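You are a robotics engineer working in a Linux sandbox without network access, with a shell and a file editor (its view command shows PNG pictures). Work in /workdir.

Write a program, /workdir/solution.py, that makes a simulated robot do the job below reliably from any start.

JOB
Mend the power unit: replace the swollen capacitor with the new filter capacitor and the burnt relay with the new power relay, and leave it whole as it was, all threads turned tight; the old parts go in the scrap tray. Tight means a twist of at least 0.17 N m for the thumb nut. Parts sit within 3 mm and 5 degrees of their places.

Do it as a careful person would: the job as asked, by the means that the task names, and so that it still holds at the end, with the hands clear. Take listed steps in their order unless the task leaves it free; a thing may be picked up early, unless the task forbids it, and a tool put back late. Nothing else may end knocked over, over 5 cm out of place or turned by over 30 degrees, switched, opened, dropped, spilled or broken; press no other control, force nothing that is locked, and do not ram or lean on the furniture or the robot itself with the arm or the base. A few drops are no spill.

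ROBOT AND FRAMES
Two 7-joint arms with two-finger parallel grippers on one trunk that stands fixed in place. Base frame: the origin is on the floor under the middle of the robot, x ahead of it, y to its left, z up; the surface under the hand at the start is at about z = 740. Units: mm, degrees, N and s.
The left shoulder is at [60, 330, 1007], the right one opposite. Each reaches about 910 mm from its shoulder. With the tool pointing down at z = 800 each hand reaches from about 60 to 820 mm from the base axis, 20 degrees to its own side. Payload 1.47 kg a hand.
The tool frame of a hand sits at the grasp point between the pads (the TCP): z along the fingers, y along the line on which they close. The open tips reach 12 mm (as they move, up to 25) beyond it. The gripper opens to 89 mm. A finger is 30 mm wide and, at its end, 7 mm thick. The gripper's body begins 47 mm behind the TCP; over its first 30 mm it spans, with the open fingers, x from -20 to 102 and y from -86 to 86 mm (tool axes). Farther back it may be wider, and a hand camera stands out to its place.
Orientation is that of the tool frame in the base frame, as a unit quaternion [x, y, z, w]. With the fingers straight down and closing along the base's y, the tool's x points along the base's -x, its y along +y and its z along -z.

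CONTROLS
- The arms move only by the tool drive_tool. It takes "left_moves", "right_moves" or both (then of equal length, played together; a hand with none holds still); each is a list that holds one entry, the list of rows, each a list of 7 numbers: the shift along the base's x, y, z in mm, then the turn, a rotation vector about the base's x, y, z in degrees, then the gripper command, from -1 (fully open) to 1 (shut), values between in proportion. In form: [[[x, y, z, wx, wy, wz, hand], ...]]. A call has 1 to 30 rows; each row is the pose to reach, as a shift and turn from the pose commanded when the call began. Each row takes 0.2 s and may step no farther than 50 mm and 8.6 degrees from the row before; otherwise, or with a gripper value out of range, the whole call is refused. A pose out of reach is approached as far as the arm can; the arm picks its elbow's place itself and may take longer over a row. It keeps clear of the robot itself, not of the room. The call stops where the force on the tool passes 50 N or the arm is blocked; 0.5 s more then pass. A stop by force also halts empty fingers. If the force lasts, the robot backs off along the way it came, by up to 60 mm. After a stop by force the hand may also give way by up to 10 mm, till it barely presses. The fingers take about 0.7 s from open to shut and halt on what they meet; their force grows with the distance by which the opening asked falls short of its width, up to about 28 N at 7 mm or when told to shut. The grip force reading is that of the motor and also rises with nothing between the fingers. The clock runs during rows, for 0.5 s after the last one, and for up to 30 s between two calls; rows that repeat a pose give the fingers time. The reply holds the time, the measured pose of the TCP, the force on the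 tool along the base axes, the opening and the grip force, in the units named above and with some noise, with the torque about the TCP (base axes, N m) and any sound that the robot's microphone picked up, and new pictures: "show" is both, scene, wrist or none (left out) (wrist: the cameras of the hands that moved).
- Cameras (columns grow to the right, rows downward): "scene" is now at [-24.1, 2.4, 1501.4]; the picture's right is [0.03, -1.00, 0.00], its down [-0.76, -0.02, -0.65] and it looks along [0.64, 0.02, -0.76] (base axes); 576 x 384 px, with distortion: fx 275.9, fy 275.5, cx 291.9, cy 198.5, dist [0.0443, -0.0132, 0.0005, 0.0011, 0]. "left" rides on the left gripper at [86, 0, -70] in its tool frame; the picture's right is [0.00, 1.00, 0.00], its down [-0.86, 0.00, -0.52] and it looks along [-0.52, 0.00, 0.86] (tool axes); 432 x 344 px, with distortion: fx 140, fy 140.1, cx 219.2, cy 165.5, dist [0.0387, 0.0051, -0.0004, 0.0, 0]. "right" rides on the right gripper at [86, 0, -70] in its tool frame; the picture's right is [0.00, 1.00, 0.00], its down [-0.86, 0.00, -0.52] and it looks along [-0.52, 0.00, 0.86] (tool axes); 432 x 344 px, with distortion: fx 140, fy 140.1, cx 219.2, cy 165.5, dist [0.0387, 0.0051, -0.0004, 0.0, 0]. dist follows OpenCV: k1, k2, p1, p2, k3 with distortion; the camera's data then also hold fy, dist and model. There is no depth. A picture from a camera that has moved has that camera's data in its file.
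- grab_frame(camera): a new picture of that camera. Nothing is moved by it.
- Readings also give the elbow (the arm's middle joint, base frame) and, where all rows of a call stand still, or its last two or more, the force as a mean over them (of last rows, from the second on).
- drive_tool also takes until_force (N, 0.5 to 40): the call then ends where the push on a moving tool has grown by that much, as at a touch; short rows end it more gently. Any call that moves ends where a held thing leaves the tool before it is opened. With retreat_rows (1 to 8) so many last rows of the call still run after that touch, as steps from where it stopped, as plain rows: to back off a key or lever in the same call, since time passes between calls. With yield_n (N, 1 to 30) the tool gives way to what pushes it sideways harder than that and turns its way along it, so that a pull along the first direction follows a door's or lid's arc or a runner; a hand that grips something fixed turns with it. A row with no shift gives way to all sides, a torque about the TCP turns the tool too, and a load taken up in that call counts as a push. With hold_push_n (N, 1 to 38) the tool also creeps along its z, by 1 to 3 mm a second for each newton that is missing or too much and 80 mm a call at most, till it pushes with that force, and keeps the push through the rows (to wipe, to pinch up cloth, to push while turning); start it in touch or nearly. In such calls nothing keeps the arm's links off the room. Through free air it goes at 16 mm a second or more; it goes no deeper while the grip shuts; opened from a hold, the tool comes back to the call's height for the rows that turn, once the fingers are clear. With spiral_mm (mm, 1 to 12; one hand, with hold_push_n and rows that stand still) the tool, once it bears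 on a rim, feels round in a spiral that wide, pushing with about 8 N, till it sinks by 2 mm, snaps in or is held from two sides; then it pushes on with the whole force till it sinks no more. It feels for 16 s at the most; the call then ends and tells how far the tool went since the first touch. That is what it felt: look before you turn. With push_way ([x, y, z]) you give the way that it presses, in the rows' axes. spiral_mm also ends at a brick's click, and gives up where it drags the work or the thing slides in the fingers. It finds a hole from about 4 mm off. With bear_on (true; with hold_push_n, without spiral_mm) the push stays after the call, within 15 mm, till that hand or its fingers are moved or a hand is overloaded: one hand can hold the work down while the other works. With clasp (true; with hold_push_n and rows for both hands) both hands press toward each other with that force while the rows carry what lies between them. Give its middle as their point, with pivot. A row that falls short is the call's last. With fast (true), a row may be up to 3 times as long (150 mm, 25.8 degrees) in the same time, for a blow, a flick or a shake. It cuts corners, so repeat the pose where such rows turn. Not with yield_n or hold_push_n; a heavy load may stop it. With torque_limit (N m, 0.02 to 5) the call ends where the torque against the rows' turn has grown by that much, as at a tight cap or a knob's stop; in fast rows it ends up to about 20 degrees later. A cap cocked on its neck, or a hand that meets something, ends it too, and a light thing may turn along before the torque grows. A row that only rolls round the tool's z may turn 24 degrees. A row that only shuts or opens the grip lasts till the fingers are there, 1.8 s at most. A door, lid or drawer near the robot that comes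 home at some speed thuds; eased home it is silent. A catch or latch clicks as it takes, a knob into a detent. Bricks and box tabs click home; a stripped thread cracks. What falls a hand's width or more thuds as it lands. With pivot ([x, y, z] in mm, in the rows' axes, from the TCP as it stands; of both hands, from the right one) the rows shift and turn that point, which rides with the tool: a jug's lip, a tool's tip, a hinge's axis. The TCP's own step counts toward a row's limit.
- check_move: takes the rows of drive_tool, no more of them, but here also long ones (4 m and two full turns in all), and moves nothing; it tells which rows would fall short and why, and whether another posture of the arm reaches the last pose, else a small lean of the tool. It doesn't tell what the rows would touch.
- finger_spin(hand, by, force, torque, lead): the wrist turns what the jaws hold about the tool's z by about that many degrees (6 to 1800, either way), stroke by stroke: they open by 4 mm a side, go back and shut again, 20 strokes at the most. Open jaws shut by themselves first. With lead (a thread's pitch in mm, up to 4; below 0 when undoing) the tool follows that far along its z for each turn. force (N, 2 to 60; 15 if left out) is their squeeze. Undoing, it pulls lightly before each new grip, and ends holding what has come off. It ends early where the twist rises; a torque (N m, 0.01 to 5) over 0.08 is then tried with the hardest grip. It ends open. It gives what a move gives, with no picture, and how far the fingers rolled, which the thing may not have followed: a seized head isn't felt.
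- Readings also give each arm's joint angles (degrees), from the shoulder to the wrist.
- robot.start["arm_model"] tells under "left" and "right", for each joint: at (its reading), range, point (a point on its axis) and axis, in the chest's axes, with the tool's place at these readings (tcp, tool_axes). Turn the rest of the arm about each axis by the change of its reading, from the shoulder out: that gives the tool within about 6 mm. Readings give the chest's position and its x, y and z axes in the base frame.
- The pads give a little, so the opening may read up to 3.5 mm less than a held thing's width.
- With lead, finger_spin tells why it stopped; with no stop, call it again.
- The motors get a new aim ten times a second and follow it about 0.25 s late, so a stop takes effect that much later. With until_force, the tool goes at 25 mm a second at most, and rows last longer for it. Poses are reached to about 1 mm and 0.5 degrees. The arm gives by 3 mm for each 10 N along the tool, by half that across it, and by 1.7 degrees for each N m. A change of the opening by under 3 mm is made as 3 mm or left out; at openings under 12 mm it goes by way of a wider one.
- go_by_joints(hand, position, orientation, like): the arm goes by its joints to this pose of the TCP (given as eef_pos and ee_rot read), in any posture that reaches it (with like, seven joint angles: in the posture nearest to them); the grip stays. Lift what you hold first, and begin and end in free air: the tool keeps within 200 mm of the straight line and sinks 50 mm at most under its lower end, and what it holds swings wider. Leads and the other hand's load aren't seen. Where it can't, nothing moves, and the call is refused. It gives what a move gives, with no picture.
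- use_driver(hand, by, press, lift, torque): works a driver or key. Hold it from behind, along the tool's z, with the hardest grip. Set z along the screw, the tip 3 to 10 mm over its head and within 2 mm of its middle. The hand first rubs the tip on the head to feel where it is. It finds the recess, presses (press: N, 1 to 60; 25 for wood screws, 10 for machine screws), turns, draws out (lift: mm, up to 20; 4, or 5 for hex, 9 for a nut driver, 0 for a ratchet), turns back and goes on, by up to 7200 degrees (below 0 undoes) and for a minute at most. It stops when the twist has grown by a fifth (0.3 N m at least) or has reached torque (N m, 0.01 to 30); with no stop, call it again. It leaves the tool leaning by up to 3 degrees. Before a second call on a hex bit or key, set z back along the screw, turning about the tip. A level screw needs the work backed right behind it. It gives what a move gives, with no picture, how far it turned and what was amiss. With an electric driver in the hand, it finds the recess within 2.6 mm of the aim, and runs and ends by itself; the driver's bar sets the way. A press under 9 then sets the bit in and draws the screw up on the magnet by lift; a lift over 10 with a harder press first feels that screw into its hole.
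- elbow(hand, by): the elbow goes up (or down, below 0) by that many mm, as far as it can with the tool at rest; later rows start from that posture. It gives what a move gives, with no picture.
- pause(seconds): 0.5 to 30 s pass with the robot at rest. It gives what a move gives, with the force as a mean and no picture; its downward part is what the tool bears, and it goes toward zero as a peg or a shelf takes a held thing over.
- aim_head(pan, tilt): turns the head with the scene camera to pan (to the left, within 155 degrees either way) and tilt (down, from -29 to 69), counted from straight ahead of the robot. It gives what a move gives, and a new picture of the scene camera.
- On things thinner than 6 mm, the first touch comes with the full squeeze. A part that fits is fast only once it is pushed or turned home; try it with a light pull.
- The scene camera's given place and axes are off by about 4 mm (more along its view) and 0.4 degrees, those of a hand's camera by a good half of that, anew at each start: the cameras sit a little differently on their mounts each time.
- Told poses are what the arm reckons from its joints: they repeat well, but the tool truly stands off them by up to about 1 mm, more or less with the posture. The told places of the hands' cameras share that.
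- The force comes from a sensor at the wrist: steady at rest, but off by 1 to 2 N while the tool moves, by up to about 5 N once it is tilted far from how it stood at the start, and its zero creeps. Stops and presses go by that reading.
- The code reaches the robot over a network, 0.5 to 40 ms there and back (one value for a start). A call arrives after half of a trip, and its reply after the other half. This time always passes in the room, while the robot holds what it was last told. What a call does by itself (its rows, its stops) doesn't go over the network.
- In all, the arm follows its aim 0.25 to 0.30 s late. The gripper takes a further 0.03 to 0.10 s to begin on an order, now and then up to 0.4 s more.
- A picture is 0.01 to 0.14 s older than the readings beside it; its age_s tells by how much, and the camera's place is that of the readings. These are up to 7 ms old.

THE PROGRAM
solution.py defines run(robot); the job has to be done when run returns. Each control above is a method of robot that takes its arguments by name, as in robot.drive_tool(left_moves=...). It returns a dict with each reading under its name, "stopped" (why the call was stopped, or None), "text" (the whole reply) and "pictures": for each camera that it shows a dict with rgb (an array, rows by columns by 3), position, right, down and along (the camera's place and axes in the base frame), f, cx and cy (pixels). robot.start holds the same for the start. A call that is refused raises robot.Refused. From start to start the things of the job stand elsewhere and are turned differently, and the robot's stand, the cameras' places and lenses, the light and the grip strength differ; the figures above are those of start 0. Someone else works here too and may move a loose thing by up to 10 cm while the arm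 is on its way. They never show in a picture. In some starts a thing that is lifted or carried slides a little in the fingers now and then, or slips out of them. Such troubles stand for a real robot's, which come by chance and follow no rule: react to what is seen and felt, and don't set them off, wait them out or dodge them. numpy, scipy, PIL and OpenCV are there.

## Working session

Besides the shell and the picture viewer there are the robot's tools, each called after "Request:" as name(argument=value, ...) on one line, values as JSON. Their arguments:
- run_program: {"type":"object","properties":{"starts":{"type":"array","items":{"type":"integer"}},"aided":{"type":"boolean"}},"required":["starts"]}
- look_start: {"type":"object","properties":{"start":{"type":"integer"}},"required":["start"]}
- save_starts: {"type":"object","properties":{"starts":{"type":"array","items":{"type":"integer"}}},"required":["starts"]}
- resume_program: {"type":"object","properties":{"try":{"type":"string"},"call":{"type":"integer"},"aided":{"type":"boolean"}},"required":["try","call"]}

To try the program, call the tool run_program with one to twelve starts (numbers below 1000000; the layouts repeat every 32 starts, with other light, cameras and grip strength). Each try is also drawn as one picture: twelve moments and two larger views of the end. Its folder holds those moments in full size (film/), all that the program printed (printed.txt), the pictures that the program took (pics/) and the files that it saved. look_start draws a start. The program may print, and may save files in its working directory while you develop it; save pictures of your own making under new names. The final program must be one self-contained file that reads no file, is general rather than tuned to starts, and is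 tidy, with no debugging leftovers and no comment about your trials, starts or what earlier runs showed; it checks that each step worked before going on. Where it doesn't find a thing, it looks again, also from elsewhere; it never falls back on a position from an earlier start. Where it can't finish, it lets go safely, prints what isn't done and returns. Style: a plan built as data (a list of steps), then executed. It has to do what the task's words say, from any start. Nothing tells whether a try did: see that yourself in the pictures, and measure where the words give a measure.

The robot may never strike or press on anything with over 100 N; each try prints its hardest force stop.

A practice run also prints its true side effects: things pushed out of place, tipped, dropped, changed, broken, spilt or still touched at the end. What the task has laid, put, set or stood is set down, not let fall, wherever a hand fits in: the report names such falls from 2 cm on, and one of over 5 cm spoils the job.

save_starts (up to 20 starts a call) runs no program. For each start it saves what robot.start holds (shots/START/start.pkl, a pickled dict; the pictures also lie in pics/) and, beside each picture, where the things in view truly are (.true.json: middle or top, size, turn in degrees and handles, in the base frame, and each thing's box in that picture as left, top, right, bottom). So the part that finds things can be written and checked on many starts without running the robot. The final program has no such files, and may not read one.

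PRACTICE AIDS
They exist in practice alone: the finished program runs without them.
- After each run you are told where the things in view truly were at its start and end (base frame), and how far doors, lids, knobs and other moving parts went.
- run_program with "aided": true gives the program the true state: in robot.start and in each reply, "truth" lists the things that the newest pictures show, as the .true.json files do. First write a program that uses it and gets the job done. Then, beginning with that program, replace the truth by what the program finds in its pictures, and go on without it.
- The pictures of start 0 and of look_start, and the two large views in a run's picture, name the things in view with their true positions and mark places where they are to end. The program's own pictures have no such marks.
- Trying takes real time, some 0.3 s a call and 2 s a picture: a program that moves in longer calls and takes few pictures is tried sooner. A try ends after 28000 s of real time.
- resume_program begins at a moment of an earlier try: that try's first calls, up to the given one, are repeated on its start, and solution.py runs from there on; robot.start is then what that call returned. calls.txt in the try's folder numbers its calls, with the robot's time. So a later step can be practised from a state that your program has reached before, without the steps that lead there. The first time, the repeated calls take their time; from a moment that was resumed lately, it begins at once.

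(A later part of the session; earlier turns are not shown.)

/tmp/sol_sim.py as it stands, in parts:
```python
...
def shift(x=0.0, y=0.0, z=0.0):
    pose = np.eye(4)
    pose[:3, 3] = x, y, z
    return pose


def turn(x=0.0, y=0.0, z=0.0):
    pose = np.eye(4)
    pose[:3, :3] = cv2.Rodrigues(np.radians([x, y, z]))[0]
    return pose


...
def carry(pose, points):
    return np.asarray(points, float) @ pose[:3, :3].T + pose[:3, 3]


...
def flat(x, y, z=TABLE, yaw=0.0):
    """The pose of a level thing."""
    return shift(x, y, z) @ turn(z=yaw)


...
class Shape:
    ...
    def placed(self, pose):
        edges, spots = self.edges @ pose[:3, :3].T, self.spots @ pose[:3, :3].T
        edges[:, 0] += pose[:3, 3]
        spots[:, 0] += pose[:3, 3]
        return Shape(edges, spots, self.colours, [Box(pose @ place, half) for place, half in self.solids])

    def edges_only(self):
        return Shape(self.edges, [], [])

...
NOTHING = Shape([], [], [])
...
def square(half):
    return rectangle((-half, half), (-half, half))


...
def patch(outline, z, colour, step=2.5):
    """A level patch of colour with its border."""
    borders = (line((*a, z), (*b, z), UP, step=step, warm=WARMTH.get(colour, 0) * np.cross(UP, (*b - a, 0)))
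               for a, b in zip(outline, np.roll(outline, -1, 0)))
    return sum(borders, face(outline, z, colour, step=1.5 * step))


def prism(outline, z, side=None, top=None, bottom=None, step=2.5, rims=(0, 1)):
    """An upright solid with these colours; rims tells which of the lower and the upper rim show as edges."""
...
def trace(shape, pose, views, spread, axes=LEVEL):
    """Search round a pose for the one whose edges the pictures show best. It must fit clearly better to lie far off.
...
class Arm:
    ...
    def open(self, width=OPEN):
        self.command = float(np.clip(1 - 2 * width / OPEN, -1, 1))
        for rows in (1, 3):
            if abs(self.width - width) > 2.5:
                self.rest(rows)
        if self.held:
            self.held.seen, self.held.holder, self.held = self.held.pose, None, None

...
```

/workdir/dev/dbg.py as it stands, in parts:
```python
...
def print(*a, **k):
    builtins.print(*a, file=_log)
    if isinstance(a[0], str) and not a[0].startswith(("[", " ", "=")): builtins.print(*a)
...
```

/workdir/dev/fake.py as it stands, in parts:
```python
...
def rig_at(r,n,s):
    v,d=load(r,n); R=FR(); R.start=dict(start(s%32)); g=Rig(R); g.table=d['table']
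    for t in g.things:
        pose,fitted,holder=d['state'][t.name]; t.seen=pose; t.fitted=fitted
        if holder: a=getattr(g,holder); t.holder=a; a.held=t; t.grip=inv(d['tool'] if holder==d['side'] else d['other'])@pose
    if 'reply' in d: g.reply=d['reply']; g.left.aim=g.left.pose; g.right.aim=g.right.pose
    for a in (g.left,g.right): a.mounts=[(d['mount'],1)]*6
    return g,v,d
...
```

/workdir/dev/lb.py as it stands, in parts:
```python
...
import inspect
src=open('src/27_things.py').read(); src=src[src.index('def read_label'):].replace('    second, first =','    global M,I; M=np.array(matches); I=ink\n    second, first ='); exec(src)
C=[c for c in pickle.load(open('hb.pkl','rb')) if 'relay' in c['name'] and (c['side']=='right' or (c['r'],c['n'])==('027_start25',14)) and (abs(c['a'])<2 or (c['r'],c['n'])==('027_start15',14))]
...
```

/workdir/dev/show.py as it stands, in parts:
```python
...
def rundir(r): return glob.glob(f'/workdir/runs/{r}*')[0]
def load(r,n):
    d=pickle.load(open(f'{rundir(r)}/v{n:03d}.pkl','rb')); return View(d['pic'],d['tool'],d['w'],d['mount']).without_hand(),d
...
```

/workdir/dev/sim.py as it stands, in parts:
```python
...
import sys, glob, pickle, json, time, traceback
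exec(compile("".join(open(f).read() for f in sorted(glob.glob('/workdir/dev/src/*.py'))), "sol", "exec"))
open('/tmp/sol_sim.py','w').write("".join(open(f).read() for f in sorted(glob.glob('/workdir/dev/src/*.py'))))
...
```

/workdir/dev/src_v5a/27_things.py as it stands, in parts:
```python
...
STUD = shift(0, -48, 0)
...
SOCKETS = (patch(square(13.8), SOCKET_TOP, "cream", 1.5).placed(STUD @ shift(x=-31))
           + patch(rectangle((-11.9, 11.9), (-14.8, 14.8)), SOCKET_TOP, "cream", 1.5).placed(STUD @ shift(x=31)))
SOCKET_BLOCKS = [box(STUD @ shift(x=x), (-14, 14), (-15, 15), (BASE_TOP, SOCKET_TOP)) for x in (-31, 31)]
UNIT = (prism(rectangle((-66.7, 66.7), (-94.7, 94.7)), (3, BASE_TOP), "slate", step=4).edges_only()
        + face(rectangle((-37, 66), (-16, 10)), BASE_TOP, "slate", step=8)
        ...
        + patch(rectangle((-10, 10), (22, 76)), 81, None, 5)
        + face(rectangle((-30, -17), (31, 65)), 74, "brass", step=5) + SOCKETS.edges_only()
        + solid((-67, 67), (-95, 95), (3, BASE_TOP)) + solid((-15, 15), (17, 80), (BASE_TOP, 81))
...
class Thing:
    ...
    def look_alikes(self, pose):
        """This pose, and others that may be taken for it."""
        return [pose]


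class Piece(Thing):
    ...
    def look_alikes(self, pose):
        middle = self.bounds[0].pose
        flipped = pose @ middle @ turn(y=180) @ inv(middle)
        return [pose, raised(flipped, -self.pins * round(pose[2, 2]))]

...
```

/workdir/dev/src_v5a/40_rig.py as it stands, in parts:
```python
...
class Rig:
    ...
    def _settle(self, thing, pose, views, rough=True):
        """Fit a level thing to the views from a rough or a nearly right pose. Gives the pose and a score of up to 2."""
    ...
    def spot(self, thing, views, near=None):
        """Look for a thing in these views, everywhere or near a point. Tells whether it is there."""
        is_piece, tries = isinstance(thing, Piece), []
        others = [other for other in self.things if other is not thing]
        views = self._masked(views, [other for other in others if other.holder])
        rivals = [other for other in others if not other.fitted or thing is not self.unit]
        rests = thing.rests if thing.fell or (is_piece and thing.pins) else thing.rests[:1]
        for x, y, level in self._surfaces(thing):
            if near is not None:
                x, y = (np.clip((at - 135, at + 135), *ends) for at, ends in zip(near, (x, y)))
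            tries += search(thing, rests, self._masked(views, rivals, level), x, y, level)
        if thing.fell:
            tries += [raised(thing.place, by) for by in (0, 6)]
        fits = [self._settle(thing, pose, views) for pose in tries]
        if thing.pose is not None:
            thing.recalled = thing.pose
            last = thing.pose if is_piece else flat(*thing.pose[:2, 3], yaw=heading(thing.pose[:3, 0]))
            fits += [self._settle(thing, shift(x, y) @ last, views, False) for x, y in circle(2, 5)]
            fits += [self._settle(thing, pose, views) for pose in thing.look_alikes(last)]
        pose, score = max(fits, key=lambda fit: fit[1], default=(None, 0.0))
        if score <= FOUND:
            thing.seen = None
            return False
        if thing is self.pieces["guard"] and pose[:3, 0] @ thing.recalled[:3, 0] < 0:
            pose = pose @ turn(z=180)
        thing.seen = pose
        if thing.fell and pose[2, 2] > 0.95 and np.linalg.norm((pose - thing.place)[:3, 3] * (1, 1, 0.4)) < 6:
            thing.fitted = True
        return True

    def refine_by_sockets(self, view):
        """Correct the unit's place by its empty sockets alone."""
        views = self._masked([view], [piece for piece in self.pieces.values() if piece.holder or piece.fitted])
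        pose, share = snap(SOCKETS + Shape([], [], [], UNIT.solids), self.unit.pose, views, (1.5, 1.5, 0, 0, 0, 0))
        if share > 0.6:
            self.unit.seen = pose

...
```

View /workdir/v/m.png

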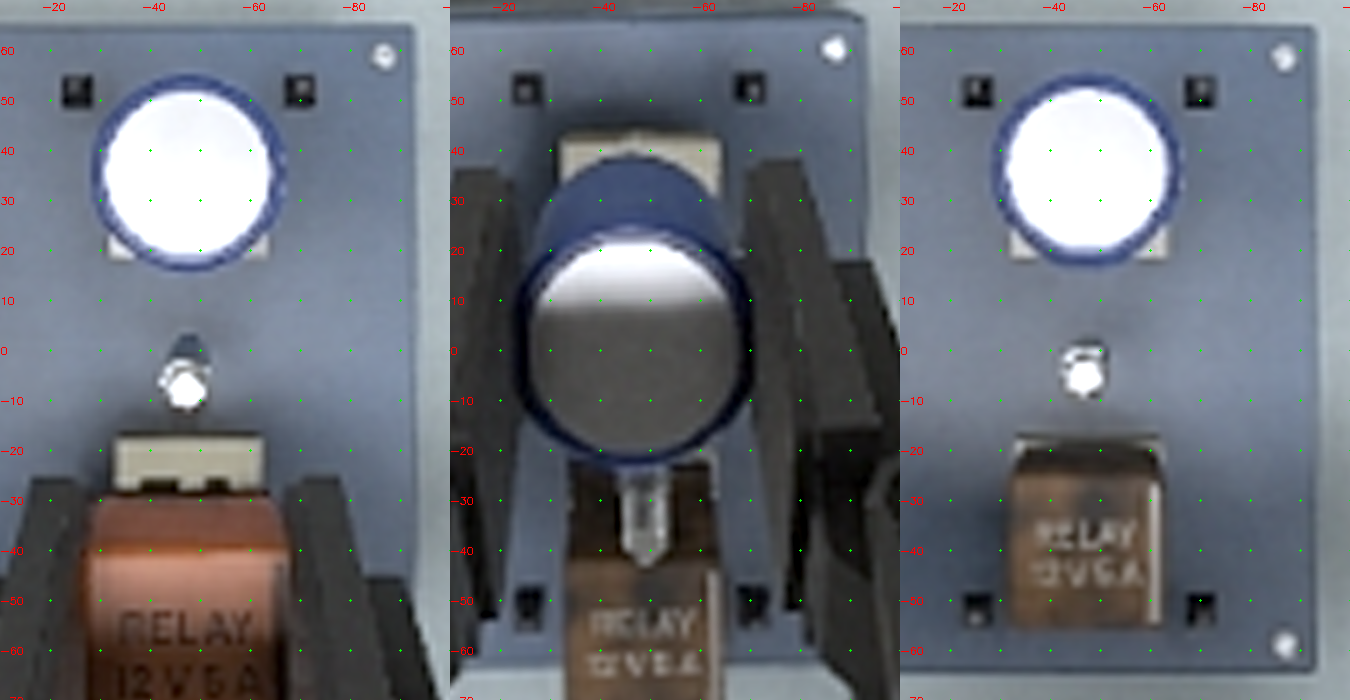

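```bash
cd /workdir; export OMP_NUM_THREADS=1 OPENBLAS_NUM_THREADS=1; cat > dev/ub.py <<'E'
from fake import *
bad=0;N=0;E=[]
for r in sys.argv[1:]:
    for f in sorted(glob.glob(rundir(r)+'/f[0-9][0-9][0-9]_power_u.pkl')):
        n=int(f.split('/')[-1][1:4]); d=pickle.load(open(rundir(r)+'/v%03d.pkl'%n,'rb')); t=d['truth'].get('power unit')
        if not t or d['tool'][2,3]>1000 or 'reply' not in d: continue
        g,v,d=rig_at(r,n,int(rundir(r).split('start')[-1])); U=flat(*t['centre'][:2],yaw=t['yaw']+90); out=[]
        for dx,dy,a in((0,0,0),(2,-2,1.5),(-4,1,-2),(6,5,3),(-3,-3,2)):
            g.unit.seen=shift(dx,dy)@U@turn(z=a); ok=g.spot(g.unit,[v],g.unit.middle)
            if ok and g.pieces['guard'].fitted==False and any(p.holder and p.pins for p in g.pieces.values()): g.refine_by_sockets(v)
            out.append(carry(g.unit.pose,(0,-48,37))-carry(U,(0,-48,37)) if ok else np.full(3,99.))
        out=np.array(out); N+=1; E.append(np.median(out,0))
        if np.ptp(out,axis=0).max()>0.6 or np.abs(out).max()>2: print(r,n,d['side'],[k[-5:] for k,s in d['state'].items() if s[2]],out[:,:2].round(1).tolist())
print(N,np.mean(E,0),np.std(E,0))
E
echo before; python3 dev/ub.py 024_ 026_ 027_start2 028_start9 028_start15 030_ 2>&1 | tail -12
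cat > /tmp/e.py <<'E'
import sys; sys.path.insert(0,'/workdir/dev'); from sub import *
sub('27_things.py',('UNIT = (prism(','PEGS = sum((patch(square(2.8), 31, "black", 1.5).placed(STUD @ shift(x, y)) for x in (-52, 52) for y in (-22.3, 22.3)),\n           NOTHING)\nUNIT = (prism('),('"brass", step=5) + SOCKETS.edges_only()','"brass", step=5) + (SOCKETS + PEGS).edges_only()'))
sub('40_rig.py',('''            fits += [self._settle(thing, pose, views) for pose in thing.look_alikes(last)]
''','''            fits += [self._settle(thing, pose, views) for pose in thing.look_alikes(last)]
            fits += [self._settle(thing, trace(thing.shape, last, views, (5, 5, 0, 0, 0, 3)), views, False)]
'''))
E
python3 /tmp/e.py; echo after;  python3 dev/ub.py 024_ 026_ 027_start2 028_start9 028_start15 030_ 2>&1 | tail -12; ls runs | tail -14
```

```text
before
027_start2 9 right ['citor'] [[2.0, -1.3], [2.0, -1.3], [2.0, -1.3], [2.0, -1.4], [2.0, -1.3]]
030_ 17 right ['citor'] [[-0.5, -0.4], [-0.5, -0.5], [3.7, -1.2], [4.0, -1.2], [-4.1, -0.8]]
030_ 31 left ['b nut'] [[-0.1, 0.1], [0.8, 0.1], [-0.1, 0.1], [0.7, 0.2], [-0.1, 0.1]]
31 [ 0.46 -0.6   0.31] [0.75 0.51 0.26]
after
027_start2 9 right ['citor'] [[2.0, -1.3], [2.0, -1.3], [2.0, -1.4], [2.0, -1.4], [2.0, -1.3]]
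030_ 31 left ['b nut'] [[-0.1, 0.0], [-0.1, 0.1], [-0.1, 0.0], [0.7, 0.2], [-0.1, 0.1]]
31 [ 0.45 -0.58  0.29] [0.75 0.49 0.26]
024_start0
025_start2
026_start2
027_start10
027_start15
027_start25
027_start9
028_start15
028_start16
028_start27
028_start9
029_start0
029_start3
030_start4
```

```bash
cd /workdir; wc -l dev/src/*.py
```

```text
   119 dev/src/10_base.py
   117 dev/src/20_chain.py
   115 dev/src/22_shapes.py
   294 dev/src/25_view.py
   237 dev/src/27_things.py
   338 dev/src/30_arm.py
   239 dev/src/40_rig.py
   407 dev/src/50_skills.py
   171 dev/src/90_plan.py
  2037 total
```

```bash
cd /workdir; cat dev/src/50_skills.py
```

```text
# ---------------------------------------------------------------- picking up and setting down

STAND_OFF = 55.0
HOVER = TABLE + 160.0


def withdraw(arm):
    """Let go of anything that isn't properly held, and back away from the work."""
    if arm.held:
        return arm.move(arm.above(arm.aim), step=8)
    if arm.command > 0.9:
        arm.open(min(arm.width + 16, OPEN))
    near = arm.hand_gap([arm.aim], arm.rig.obstacles()) < 25 or apart(arm.aim, arm.other.aim) < 120
    back = arm.aim @ shift(z=-50 * near)
    return arm.move(back, raised(back, max(HOVER - back[2, 3], 0)), step=15)


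def onward(piece):
    """The tool pose over the piece's place to which it is carried for use, as a list."""
    return [raised(piece.place, 60) @ piece.head_grasp()]


def choose_grasp(rig, arm, piece, purpose):
    """The handiest grasp that has room and is in reach: its tool pose, opening and purpose; or None."""
    boxes, found = rig.room() + rig.obstacles(piece, floor=0), []

    def cost(grasp):
        return grasp[0] + 0.05 * np.linalg.norm(rotvec(grasp[1] @ inv(FINGERS_DOWN)))

    for _, tool in sorted(piece.grasps(purpose), key=cost):
        way = [tool @ shift(z=-back) for back in (STAND_OFF, STAND_OFF / 2, 0)]
        opening = next((piece.width + play for play in (24, 18, 12)
                        if arm.hand_gap(way, boxes, piece.width + play) > 1), None)
        if opening:
            found.append((tool, opening, purpose) if arm.reaches(*way, width=opening) else None)
            goes_on = purpose == "use" and piece.is_round and not piece.pins
            if len(found) > 25 or found[-1] and (not goes_on or arm.reaches(*way, *onward(piece))):
                break
    return found[-1] or next(filter(None, found), None) if found else None


def pick_up(rig, arm, piece, purposes):
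    """Lift a loose piece, whose pose is known, for the first of these purposes for which the hand can get at it."""
    for _ in range(5):
        grasp = next(filter(None, (choose_grasp(rig, arm, piece, purpose) for purpose in purposes)), None)
        if piece.fitted or not grasp:
            return
        tool, opening, purpose = grasp
        ready = tool @ shift(z=-STAND_OFF)
        if apart(ready, arm.aim) < 8 and np.linalg.norm(rotvec(ready @ inv(arm.aim))) < 10:
            break
        arm.open(opening)
        arm.travel(ready, [tool], onward(piece) * (not piece.pins))
        rig.measure(piece, arm.look())
    else:
        raise Slipped(f"the {piece.name} can't be made out well enough")
    arm.go(ready)
    short = arm.feel(tool)
    if short > 0.7 * piece.span(piece.top):
        raise Slipped(f"the {arm.side} hand met something on its way to the {piece.name}")
    arm.shut()
    if not arm.grips(piece):
        raise Slipped(f"the {arm.side} hand missed the {piece.name}")
    arm.hold(piece, purpose=purpose if short < 7 else "move")  # A shallow hold will only do for laying it better.
    arm.go(arm.above(arm.aim), step=8)
    if piece.is_new:
        rig.regrip(arm, arm.look())


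def drag_clear(rig, piece):
    """Draw a piece away from what hems it in, with the shut fingers of either hand on its top."""
    middle, half = piece.middle, piece.span(piece.top) / 2
    top = middle + UP * (half + piece.pins * (piece.top[2] < -0.5) + tip_reach(0))
    boxes = rig.room() + rig.obstacles(piece, floor=0)
    walls = [each for each in boxes if corners(each)[:, 2].max() > middle[2] - half + 6]

    def room(bearing):
        spots = middle + np.outer((8, 20, 35), turn(z=bearing)[:3, 0])
        return np.minimum(distance_to(walls, spots), rig.inland(spots)).sum()

    for bearing in sorted(range(0, 360, 15), key=room, reverse=True)[:5]:
        for arm, lean, ahead, yaw in itertools.product((rig.left, rig.right), (0, LEAN), (-8, 0, 5), (0, 180, 90, -90)):
            way = turn(z=bearing)[:3, 0]
            start = shift(*top + ahead * way) @ turn(y=-lean) @ over(0, 0, 0, bearing + yaw)
            poses = [raised(start, 40), start, shift(*36 * way) @ start]
            if arm.hand_gap(poses, boxes, 0) > 1 and arm.reaches(*poses, width=0):
                rig.park(arm.other)
                arm.shut()
                arm.travel(poses[0], poses[1:])
                if arm.feel(raised(start, -10), force=2, step=3):
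                    arm.move(shift(*36 * way) @ arm.aim, step=3, hold_push_n=2, push_way=[0, 0, -1])
                return arm.go(raised(arm.aim, 40), step=8)
    raise Slipped(f"neither hand can get at the {piece.name}")


def set_down(rig, arm, pose):
    """Lower the held piece to this pose till it rests, let go and lift the hand."""
    piece = arm.held
    tool = pose @ inv(piece.grip)
    arm.travel(arm.above(tool), [tool])
    if not 2 < arm.feel(raised(tool, -16), force=3, step=3) < 27:
        rig.taken.append(box(pose, (-10, 10), (-10, 10), (-20, 20)))
        arm.go(arm.above(arm.aim), step=8)
        rig.regrip(arm, arm.look())
        raise Slipped(f"the {piece.name} didn't come to rest where it should")
    arm.move(arm.pose)
    arm.open(piece.width + 16)
    arm.go(raised(arm.aim, 70), step=15)


def lay_aside(rig, arm, wish=(100, 50), yaws=(0, 30, -30, 60, -60, 90, -90, 120, -120, 150, -150, 180)):
    """Set the held piece down on bare table near the wished spot, turned by one of these yaws.

    At yaw 0 it is as on the unit or, if it lies, has its pins toward the robot.
    """
    piece, boxes = arm.held, rig.room() + rig.obstacles(floor=-5)
    ahead = heading(piece.resting(0, 0, 0, 0)[:3, 2 if abs(piece.up[2]) < 0.5 else 0])
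    poses = rig.free_poses(piece, rig.on_table(*wish)[:2], [yaw - ahead for yaw in yaws])
    for is_open_to, choice in ((arm.leads_through, poses[:90:2]), (arm.reaches, poses[:600:3])):
        for pose in choice:
            way = [raised(pose, up) @ inv(piece.grip) for up in (70, 0)]
            if arm.hand_gap(way, boxes, piece.width + 16) > 1 and is_open_to(*way):
                return set_down(rig, arm, pose)
    raise Failed(f"there is no free spot for the {piece.name}")


def approach(rig, arm, thing, tool_for, height):
    """Bring a hand over its place at a thing, and measure the thing and the hand's load from there. Gives the view."""
    rig.park(arm.other)
    for _ in range(4):
        rig.find(thing)
        tool = tool_for()
        swings = [shift(*tool[:3, 3]) @ turn(z=yaw) @ shift(*-tool[:3, 3]) @ tool for yaw in (-15, 15)]
        arm.travel(arm.above(raised(tool, height)), [tool], swings)
        view = arm.look()
        if arm.held:
            rig.regrip(arm, view)
        if rig.measure(thing, view) < 10:
            return view
    raise Slipped(f"the {thing.name} can't be made out well enough")


def take_out(rig, arm, piece):
    """Grip a piece that sits on the unit, spin it loose if it is the nut, and draw it straight up."""
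    def tool():
        return piece.place @ piece.head_grasp()

    arm.open()
    approach(rig, arm, rig.unit, tool, 55)
    arm.open(piece.width + 20)
    arm.go(raised(tool(), piece.depth + 12))
    if arm.feel(tool()) > 3:
        raise Slipped(f"the {arm.side} hand met something on its way to the {piece.name}")
    arm.shut()
    if not arm.grips(piece):
        piece.seen, piece.fitted = None, not piece.fell
        raise Slipped(f"the {arm.side} hand missed the {piece.name}")
    if piece.name == "thumb nut" and not any("come off" in arm.spin(by=-1800, lead=-0.5) for _ in range(8)):
        raise Slipped("the thumb nut doesn't come off")
    arm.hold(piece, arm.pose @ inv(piece.head_grasp()))
    arm.go(raised(arm.aim, 14), step=3)
    arm.go(arm.above(arm.aim), step=8)


def fetch(rig, arm, piece):
    """Get a piece into this hand for use. If the hand can't take it as it lies, lay it better first."""
    for _ in range(5):
        rig.find(piece)
        for hand, purposes in ((arm, ("use", "tip", "move")), (arm.other, ("tip", "move"))):
            if not (piece.holder or piece.fitted) and rig.inspect(hand, piece):
                pick_up(rig, hand, piece, purposes)
        if piece.fitted:
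            return take_out(rig, rig.right if piece.pins else rig.left, piece)
        if not piece.holder:
            drag_clear(rig, piece)
        elif piece.purpose == "use":
            return None
        else:
            lay_aside(rig, piece.holder)
    raise Slipped(f"the {piece.name} won't come to lie well")


# ---------------------------------------------------------------- from hand to hand

def taking_pose(part, pose):
    """The right hand's pose for taking the offered part by its head, as deep as the left hand allows; or None."""
    left = part.holder
    theirs, ours = hand_balls(part.width), np.vstack([hand_balls(part.width + play) for play in (0, 10, 22)])
    for depth in np.arange(21.0, 9.0, -0.5):
        tool = pose @ part.head_grasp(depth)
        between = np.linalg.norm(carry(tool, ours[:, :3])[:, None] - carry(left.pose, theirs[:, :3]), axis=-1)
        if (between - ours[:, 3:] - theirs[:, 3]).min() > 2:
            return tool
    return None


def offer(rig, part, angles, preferred=()):
    """Hold the part low with its head toward the right hand, which must be able to take it at any of these angles."""
    left, right = rig.left, rig.right
    level = turn(x=180) @ aligning(-part.grip[:3, 2], (1, 0, 0))
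    level = shift(*-carry(level @ part.grip, part.bounds[0].pose[:3, 3])) @ level
    choice = itertools.product((55, 75, 100, 130, 170), (120, 100), (-30, 30, -90, 90), (90, 70, 110, 50), (35, 20))
    tools = [shift(*rig.on_table(x, y, z)) @ turn(z=bearing) @ turn(y=dip) @ level for z, x, y, bearing, dip in choice]
    for tool in [*preferred, *tools]:
        ways = [[tool @ part.grip @ turn(z=angle) @ part.head_grasp(depth) for depth in (-15, 21)] for angle in angles]
        if (right.hand_gap(sum(ways, []), rig.obstacles(floor=0), part.width + 22) > 8
                and left.fits([tool, tool @ shift(z=-50)], 8, floor=LOW_CLUTTER)
                and all(right.reaches(*way, width=part.width + 22) for way in ways)):
            if tool is not left.aim:
                rig.park(right)
                left.travel(tool, [tool @ shift(z=-50)])
            return right.open(part.width + 22)
    raise Slipped(f"there is no room to pass the {part.name} from hand to hand")


def read_key(rig, part, views):
    """Turn the held part's frame so that its key mark is at -y. Tells whether the last view shows that mark."""
    pose = rig.held_pose(part, *views) if len(views) > 1 else part.pose
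    angle = (read_stripe if part.is_round else read_label)(views[-1], pose)
    if angle is not None and part.is_round:
        fine, _ = snap(part.shape, pose @ turn(z=angle), views[-1:], (0.3, 0.3, 0.1, 0.1, 0.1, 5), pose)
        angle = rotvec(inv(pose) @ fine)[2]
    if angle is not None:
        part.grip = part.grip @ turn(z=angle)
    return angle is not None


def find_key(rig, part):
    """Look at the offered part from here and there till its key mark shows. Gives the last view of each hand."""
    views = [rig.left.look()]
    rig.regrip(rig.left, views[0])
    if part.is_round:
        angles = (60, -60, 120, -120, 180, 0, 90, -90, 150, -150, 30, -30)
        viewpoints = [over(0, 0, part.length + 40, 90 + angle) for angle in angles]
    else:
        viewpoints = [turn(z=angle) @ part.head_grasp(depth) for depth in (-15, -35) for angle in (0, 90, -90, 180)]
    viewpoints = (part.pose @ each for each in viewpoints if rig.right.fits([part.pose @ each], 8))
    while not read_key(rig, part, views):
        viewpoint = next(viewpoints, None)
        if viewpoint is None:
            part.purpose = "move"
            raise Slipped(f"the {part.name}'s key mark can't be made out")
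        rig.right.travel(viewpoint)
        views[1:] = [rig.right.look()]
    return views


def hand_over(rig, part):
    """The right hand takes the part from the left one by its head, with the key mark under one finger."""
    left, right = rig.left, rig.right
    offer(rig, part, (0, 90, 180, 270))
    views = find_key(rig, part)
    offer(rig, part, (0,), preferred=[left.aim])
    if apart(views[0].tool, left.pose) > 3:
        views = [left.look()]
    right.travel(part.pose @ part.head_grasp(-15), [part.pose @ part.head_grasp(21)], onward(part))
    if apart(views[-1].tool, right.pose) > 3:
        views[1:] = [right.look()]
    pose = rig.held_pose(part, *views)
    tool = taking_pose(part, pose)
    if tool is None:
        withdraw(right)
        rig.park(right)
        lay_aside(rig, left)
        raise Slipped(f"too little of the {part.name} stands out of the left hand")
    right.go(shift(*26 * pose[:3, 2]) @ tool)
    if right.feel(tool) > 3:
        raise Slipped(f"the right hand met something on its way to the {part.name}")
    right.shut()
    if not right.grips(part):
        raise Slipped(f"the right hand missed the {part.name}")
    left.open(part.width + 22)
    right.hold(part, pose)
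    left.go(left.aim @ shift(z=-50))
    rig.park(left)


# ---------------------------------------------------------------- fitting pieces to the unit

class Seating:
    """Feeling a held piece into its place. Offsets are (x, y, yaw) from that place; heights are over the seat."""

    def __init__(self, rig, piece):
        arm = piece.holder
        self.arm, self.piece = arm, piece
        view = approach(rig, arm, rig.unit, lambda: self.tool(0), 35 if piece.pins else 20)
        if piece.pins:
            rig.refine_by_sockets(view)
        if self.height > 45:
            arm.go(self.tool(self.height))
            arm.go(self.tool(25), step=10)
            rig.regrip(arm, arm.look())
        self.zero, self.slack, self.clear, self.offset = arm.steady_force(), arm.torque, 17.0, (0, 0, 0)

    def tool(self, height, offset=(0, 0, 0)):
        x, y, yaw = offset
        return self.piece.place @ flat(x, y, height, yaw) @ inv(self.piece.grip)

    @property
    def height(self):
        return (self.piece.pose - self.piece.place)[2, 3]

    @property
    def yaw(self):
        return rotvec(inv(self.piece.place) @ self.piece.pose)[2]

    def turned(self, by):
        """The tool's aim, turned about the piece's upright axis."""
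        axis = shift(*self.piece.pose[:3, 3])
        return axis @ turn(z=by) @ inv(axis) @ self.arm.aim

    def touch(self, offset):
        """Come down at this offset till the piece meets something. Gives its height."""
        lifted = raised(self.arm.aim, max(self.clear - self.height, 0))
        self.arm.move(lifted, self.tool(self.clear, offset), step=8)
        if not self.arm.feel(self.tool(-4, offset), force=3, step=2) or self.height > 15:
            raise Slipped(f"the {self.piece.name} didn't meet the unit where it should")
        self.clear = max(self.height + 4, 11)
        return self.height

    def sweep(self, yaw):
        """Turn the piece toward this yaw under a light push. Gives the yaw at which it catches, or None."""
        turns = np.linspace(0, yaw - self.yaw, int(abs(yaw - self.yaw) / 1.25) + 2)[1:]
        stopped = self.arm.move(*map(self.turned, turns), hold_push_n=4, push_way=[0, 0, -1], torque_limit=0.06)
        self.arm.rig.check_holds()
        return self.yaw if stopped else None

    def let_go(self):
        self.arm.move(self.arm.pose)
        self.arm.open(self.piece.width + 16)
        self.piece.fitted = True
        self.arm.go(at_height(self.arm.aim, HOVER), step=15)


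def find_slots(seating):
    """Turn a part to and fro on its socket, here and there, till its pins are caught from both sides."""
    swing = 20 if seating.piece.is_round else 6
    for x, y in ((0, 0), (2, 0), (-2, 0), (0, 1.6), (0, -1.6), (4, 0), (-4, 0)):
        seating.touch((x, y, swing / 2))
        low, high = seating.sweep(-swing), seating.sweep(swing)
        if low is None and high is not None:
            low = seating.sweep(-swing)
        if None not in (low, high) and high - low < 10:
            return seating.arm.move(seating.turned((low + high) / 2 - seating.yaw), hold=2)
    raise Slipped(f"the {seating.piece.name} found no way into its socket")


def plug(rig, part):
    """Feel the part's pins into the socket, push it home and try it with a light pull."""
    seating, arm = Seating(rig, part), part.holder
    part.purpose = "move"  # Should this fail, the part is laid down and taken afresh.
    find_slots(seating)
    entered = seating.height
    for _ in range(24):
        force, twist = arm.force - seating.zero, (arm.torque - seating.slack)[2]
        if "snap" in str(rig.reply.get("heard")) or force[2] > 32:
            break
        arm.move(shift(*0.3 * force[:2], -1.5) @ seating.turned(10 * twist), hold=2)
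    seated = seating.height
    arm.move(raised(arm.pose, 2.5), step=3, hold=3)
    if seated > entered - 4.5 or seating.height > seated + 2:
        raise Slipped(f"the {part.name} didn't snap home")
    seating.let_go()


def thread_on_stud(seating, step):
    """Touch the stud's top beside the piece's hole, then feel about till the piece sinks lower than that."""
    top = seating.touch((0, 5, 0))
    for x, y in sorted(grid((-3, 4), (-2, 3), 0, 1).reshape(-1, 3)[:, :2], key=lambda at: at @ (at * (1, 1.5))):
        if seating.touch((step * x, step * y, 0)) < top - 1:
            return step * x, step * y
    raise Slipped(f"the {seating.piece.name} found no way onto the stud")


def cover(rig, guard):
    """Feel the guard over the stud, then turn it a little till it drops over its pegs."""
    seating = Seating(rig, guard)
    x, y = thread_on_stud(seating, 1.6)
    for yaw in (1.5, -1.5, 3, -3, 4.5, -4.5, None):
        if seating.height < 2:
            return seating.let_go()
        if yaw:
            seating.clear = seating.height + 2
            seating.touch((x, y, yaw))
    raise Slipped("the guard won't go down over its pegs")


TIGHT = 0.17


def tighten(arm, nut):
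    """Run the nut down its thread, and try with a slow turn that it bears more than the twist that is asked for."""
    for _ in range(8):
        if "twist" not in arm.spin(by=1800, lead=1, torque=1.5 * TIGHT):
            continue
        arm.shut()
        if not arm.grips(nut):
            break
        start, slack = arm.aim, arm.torque[2]
        stopped = arm.move(*[start @ turn(z=angle) for angle in np.arange(1.0, 16.0)], torque_limit=1.25 * TIGHT)
        twist = abs(arm.torque[2] - slack)
        arm.open(nut.width + 16)
        if stopped or twist > 1.15 * TIGHT:
            return
    raise Slipped("the thumb nut doesn't come tight")
```

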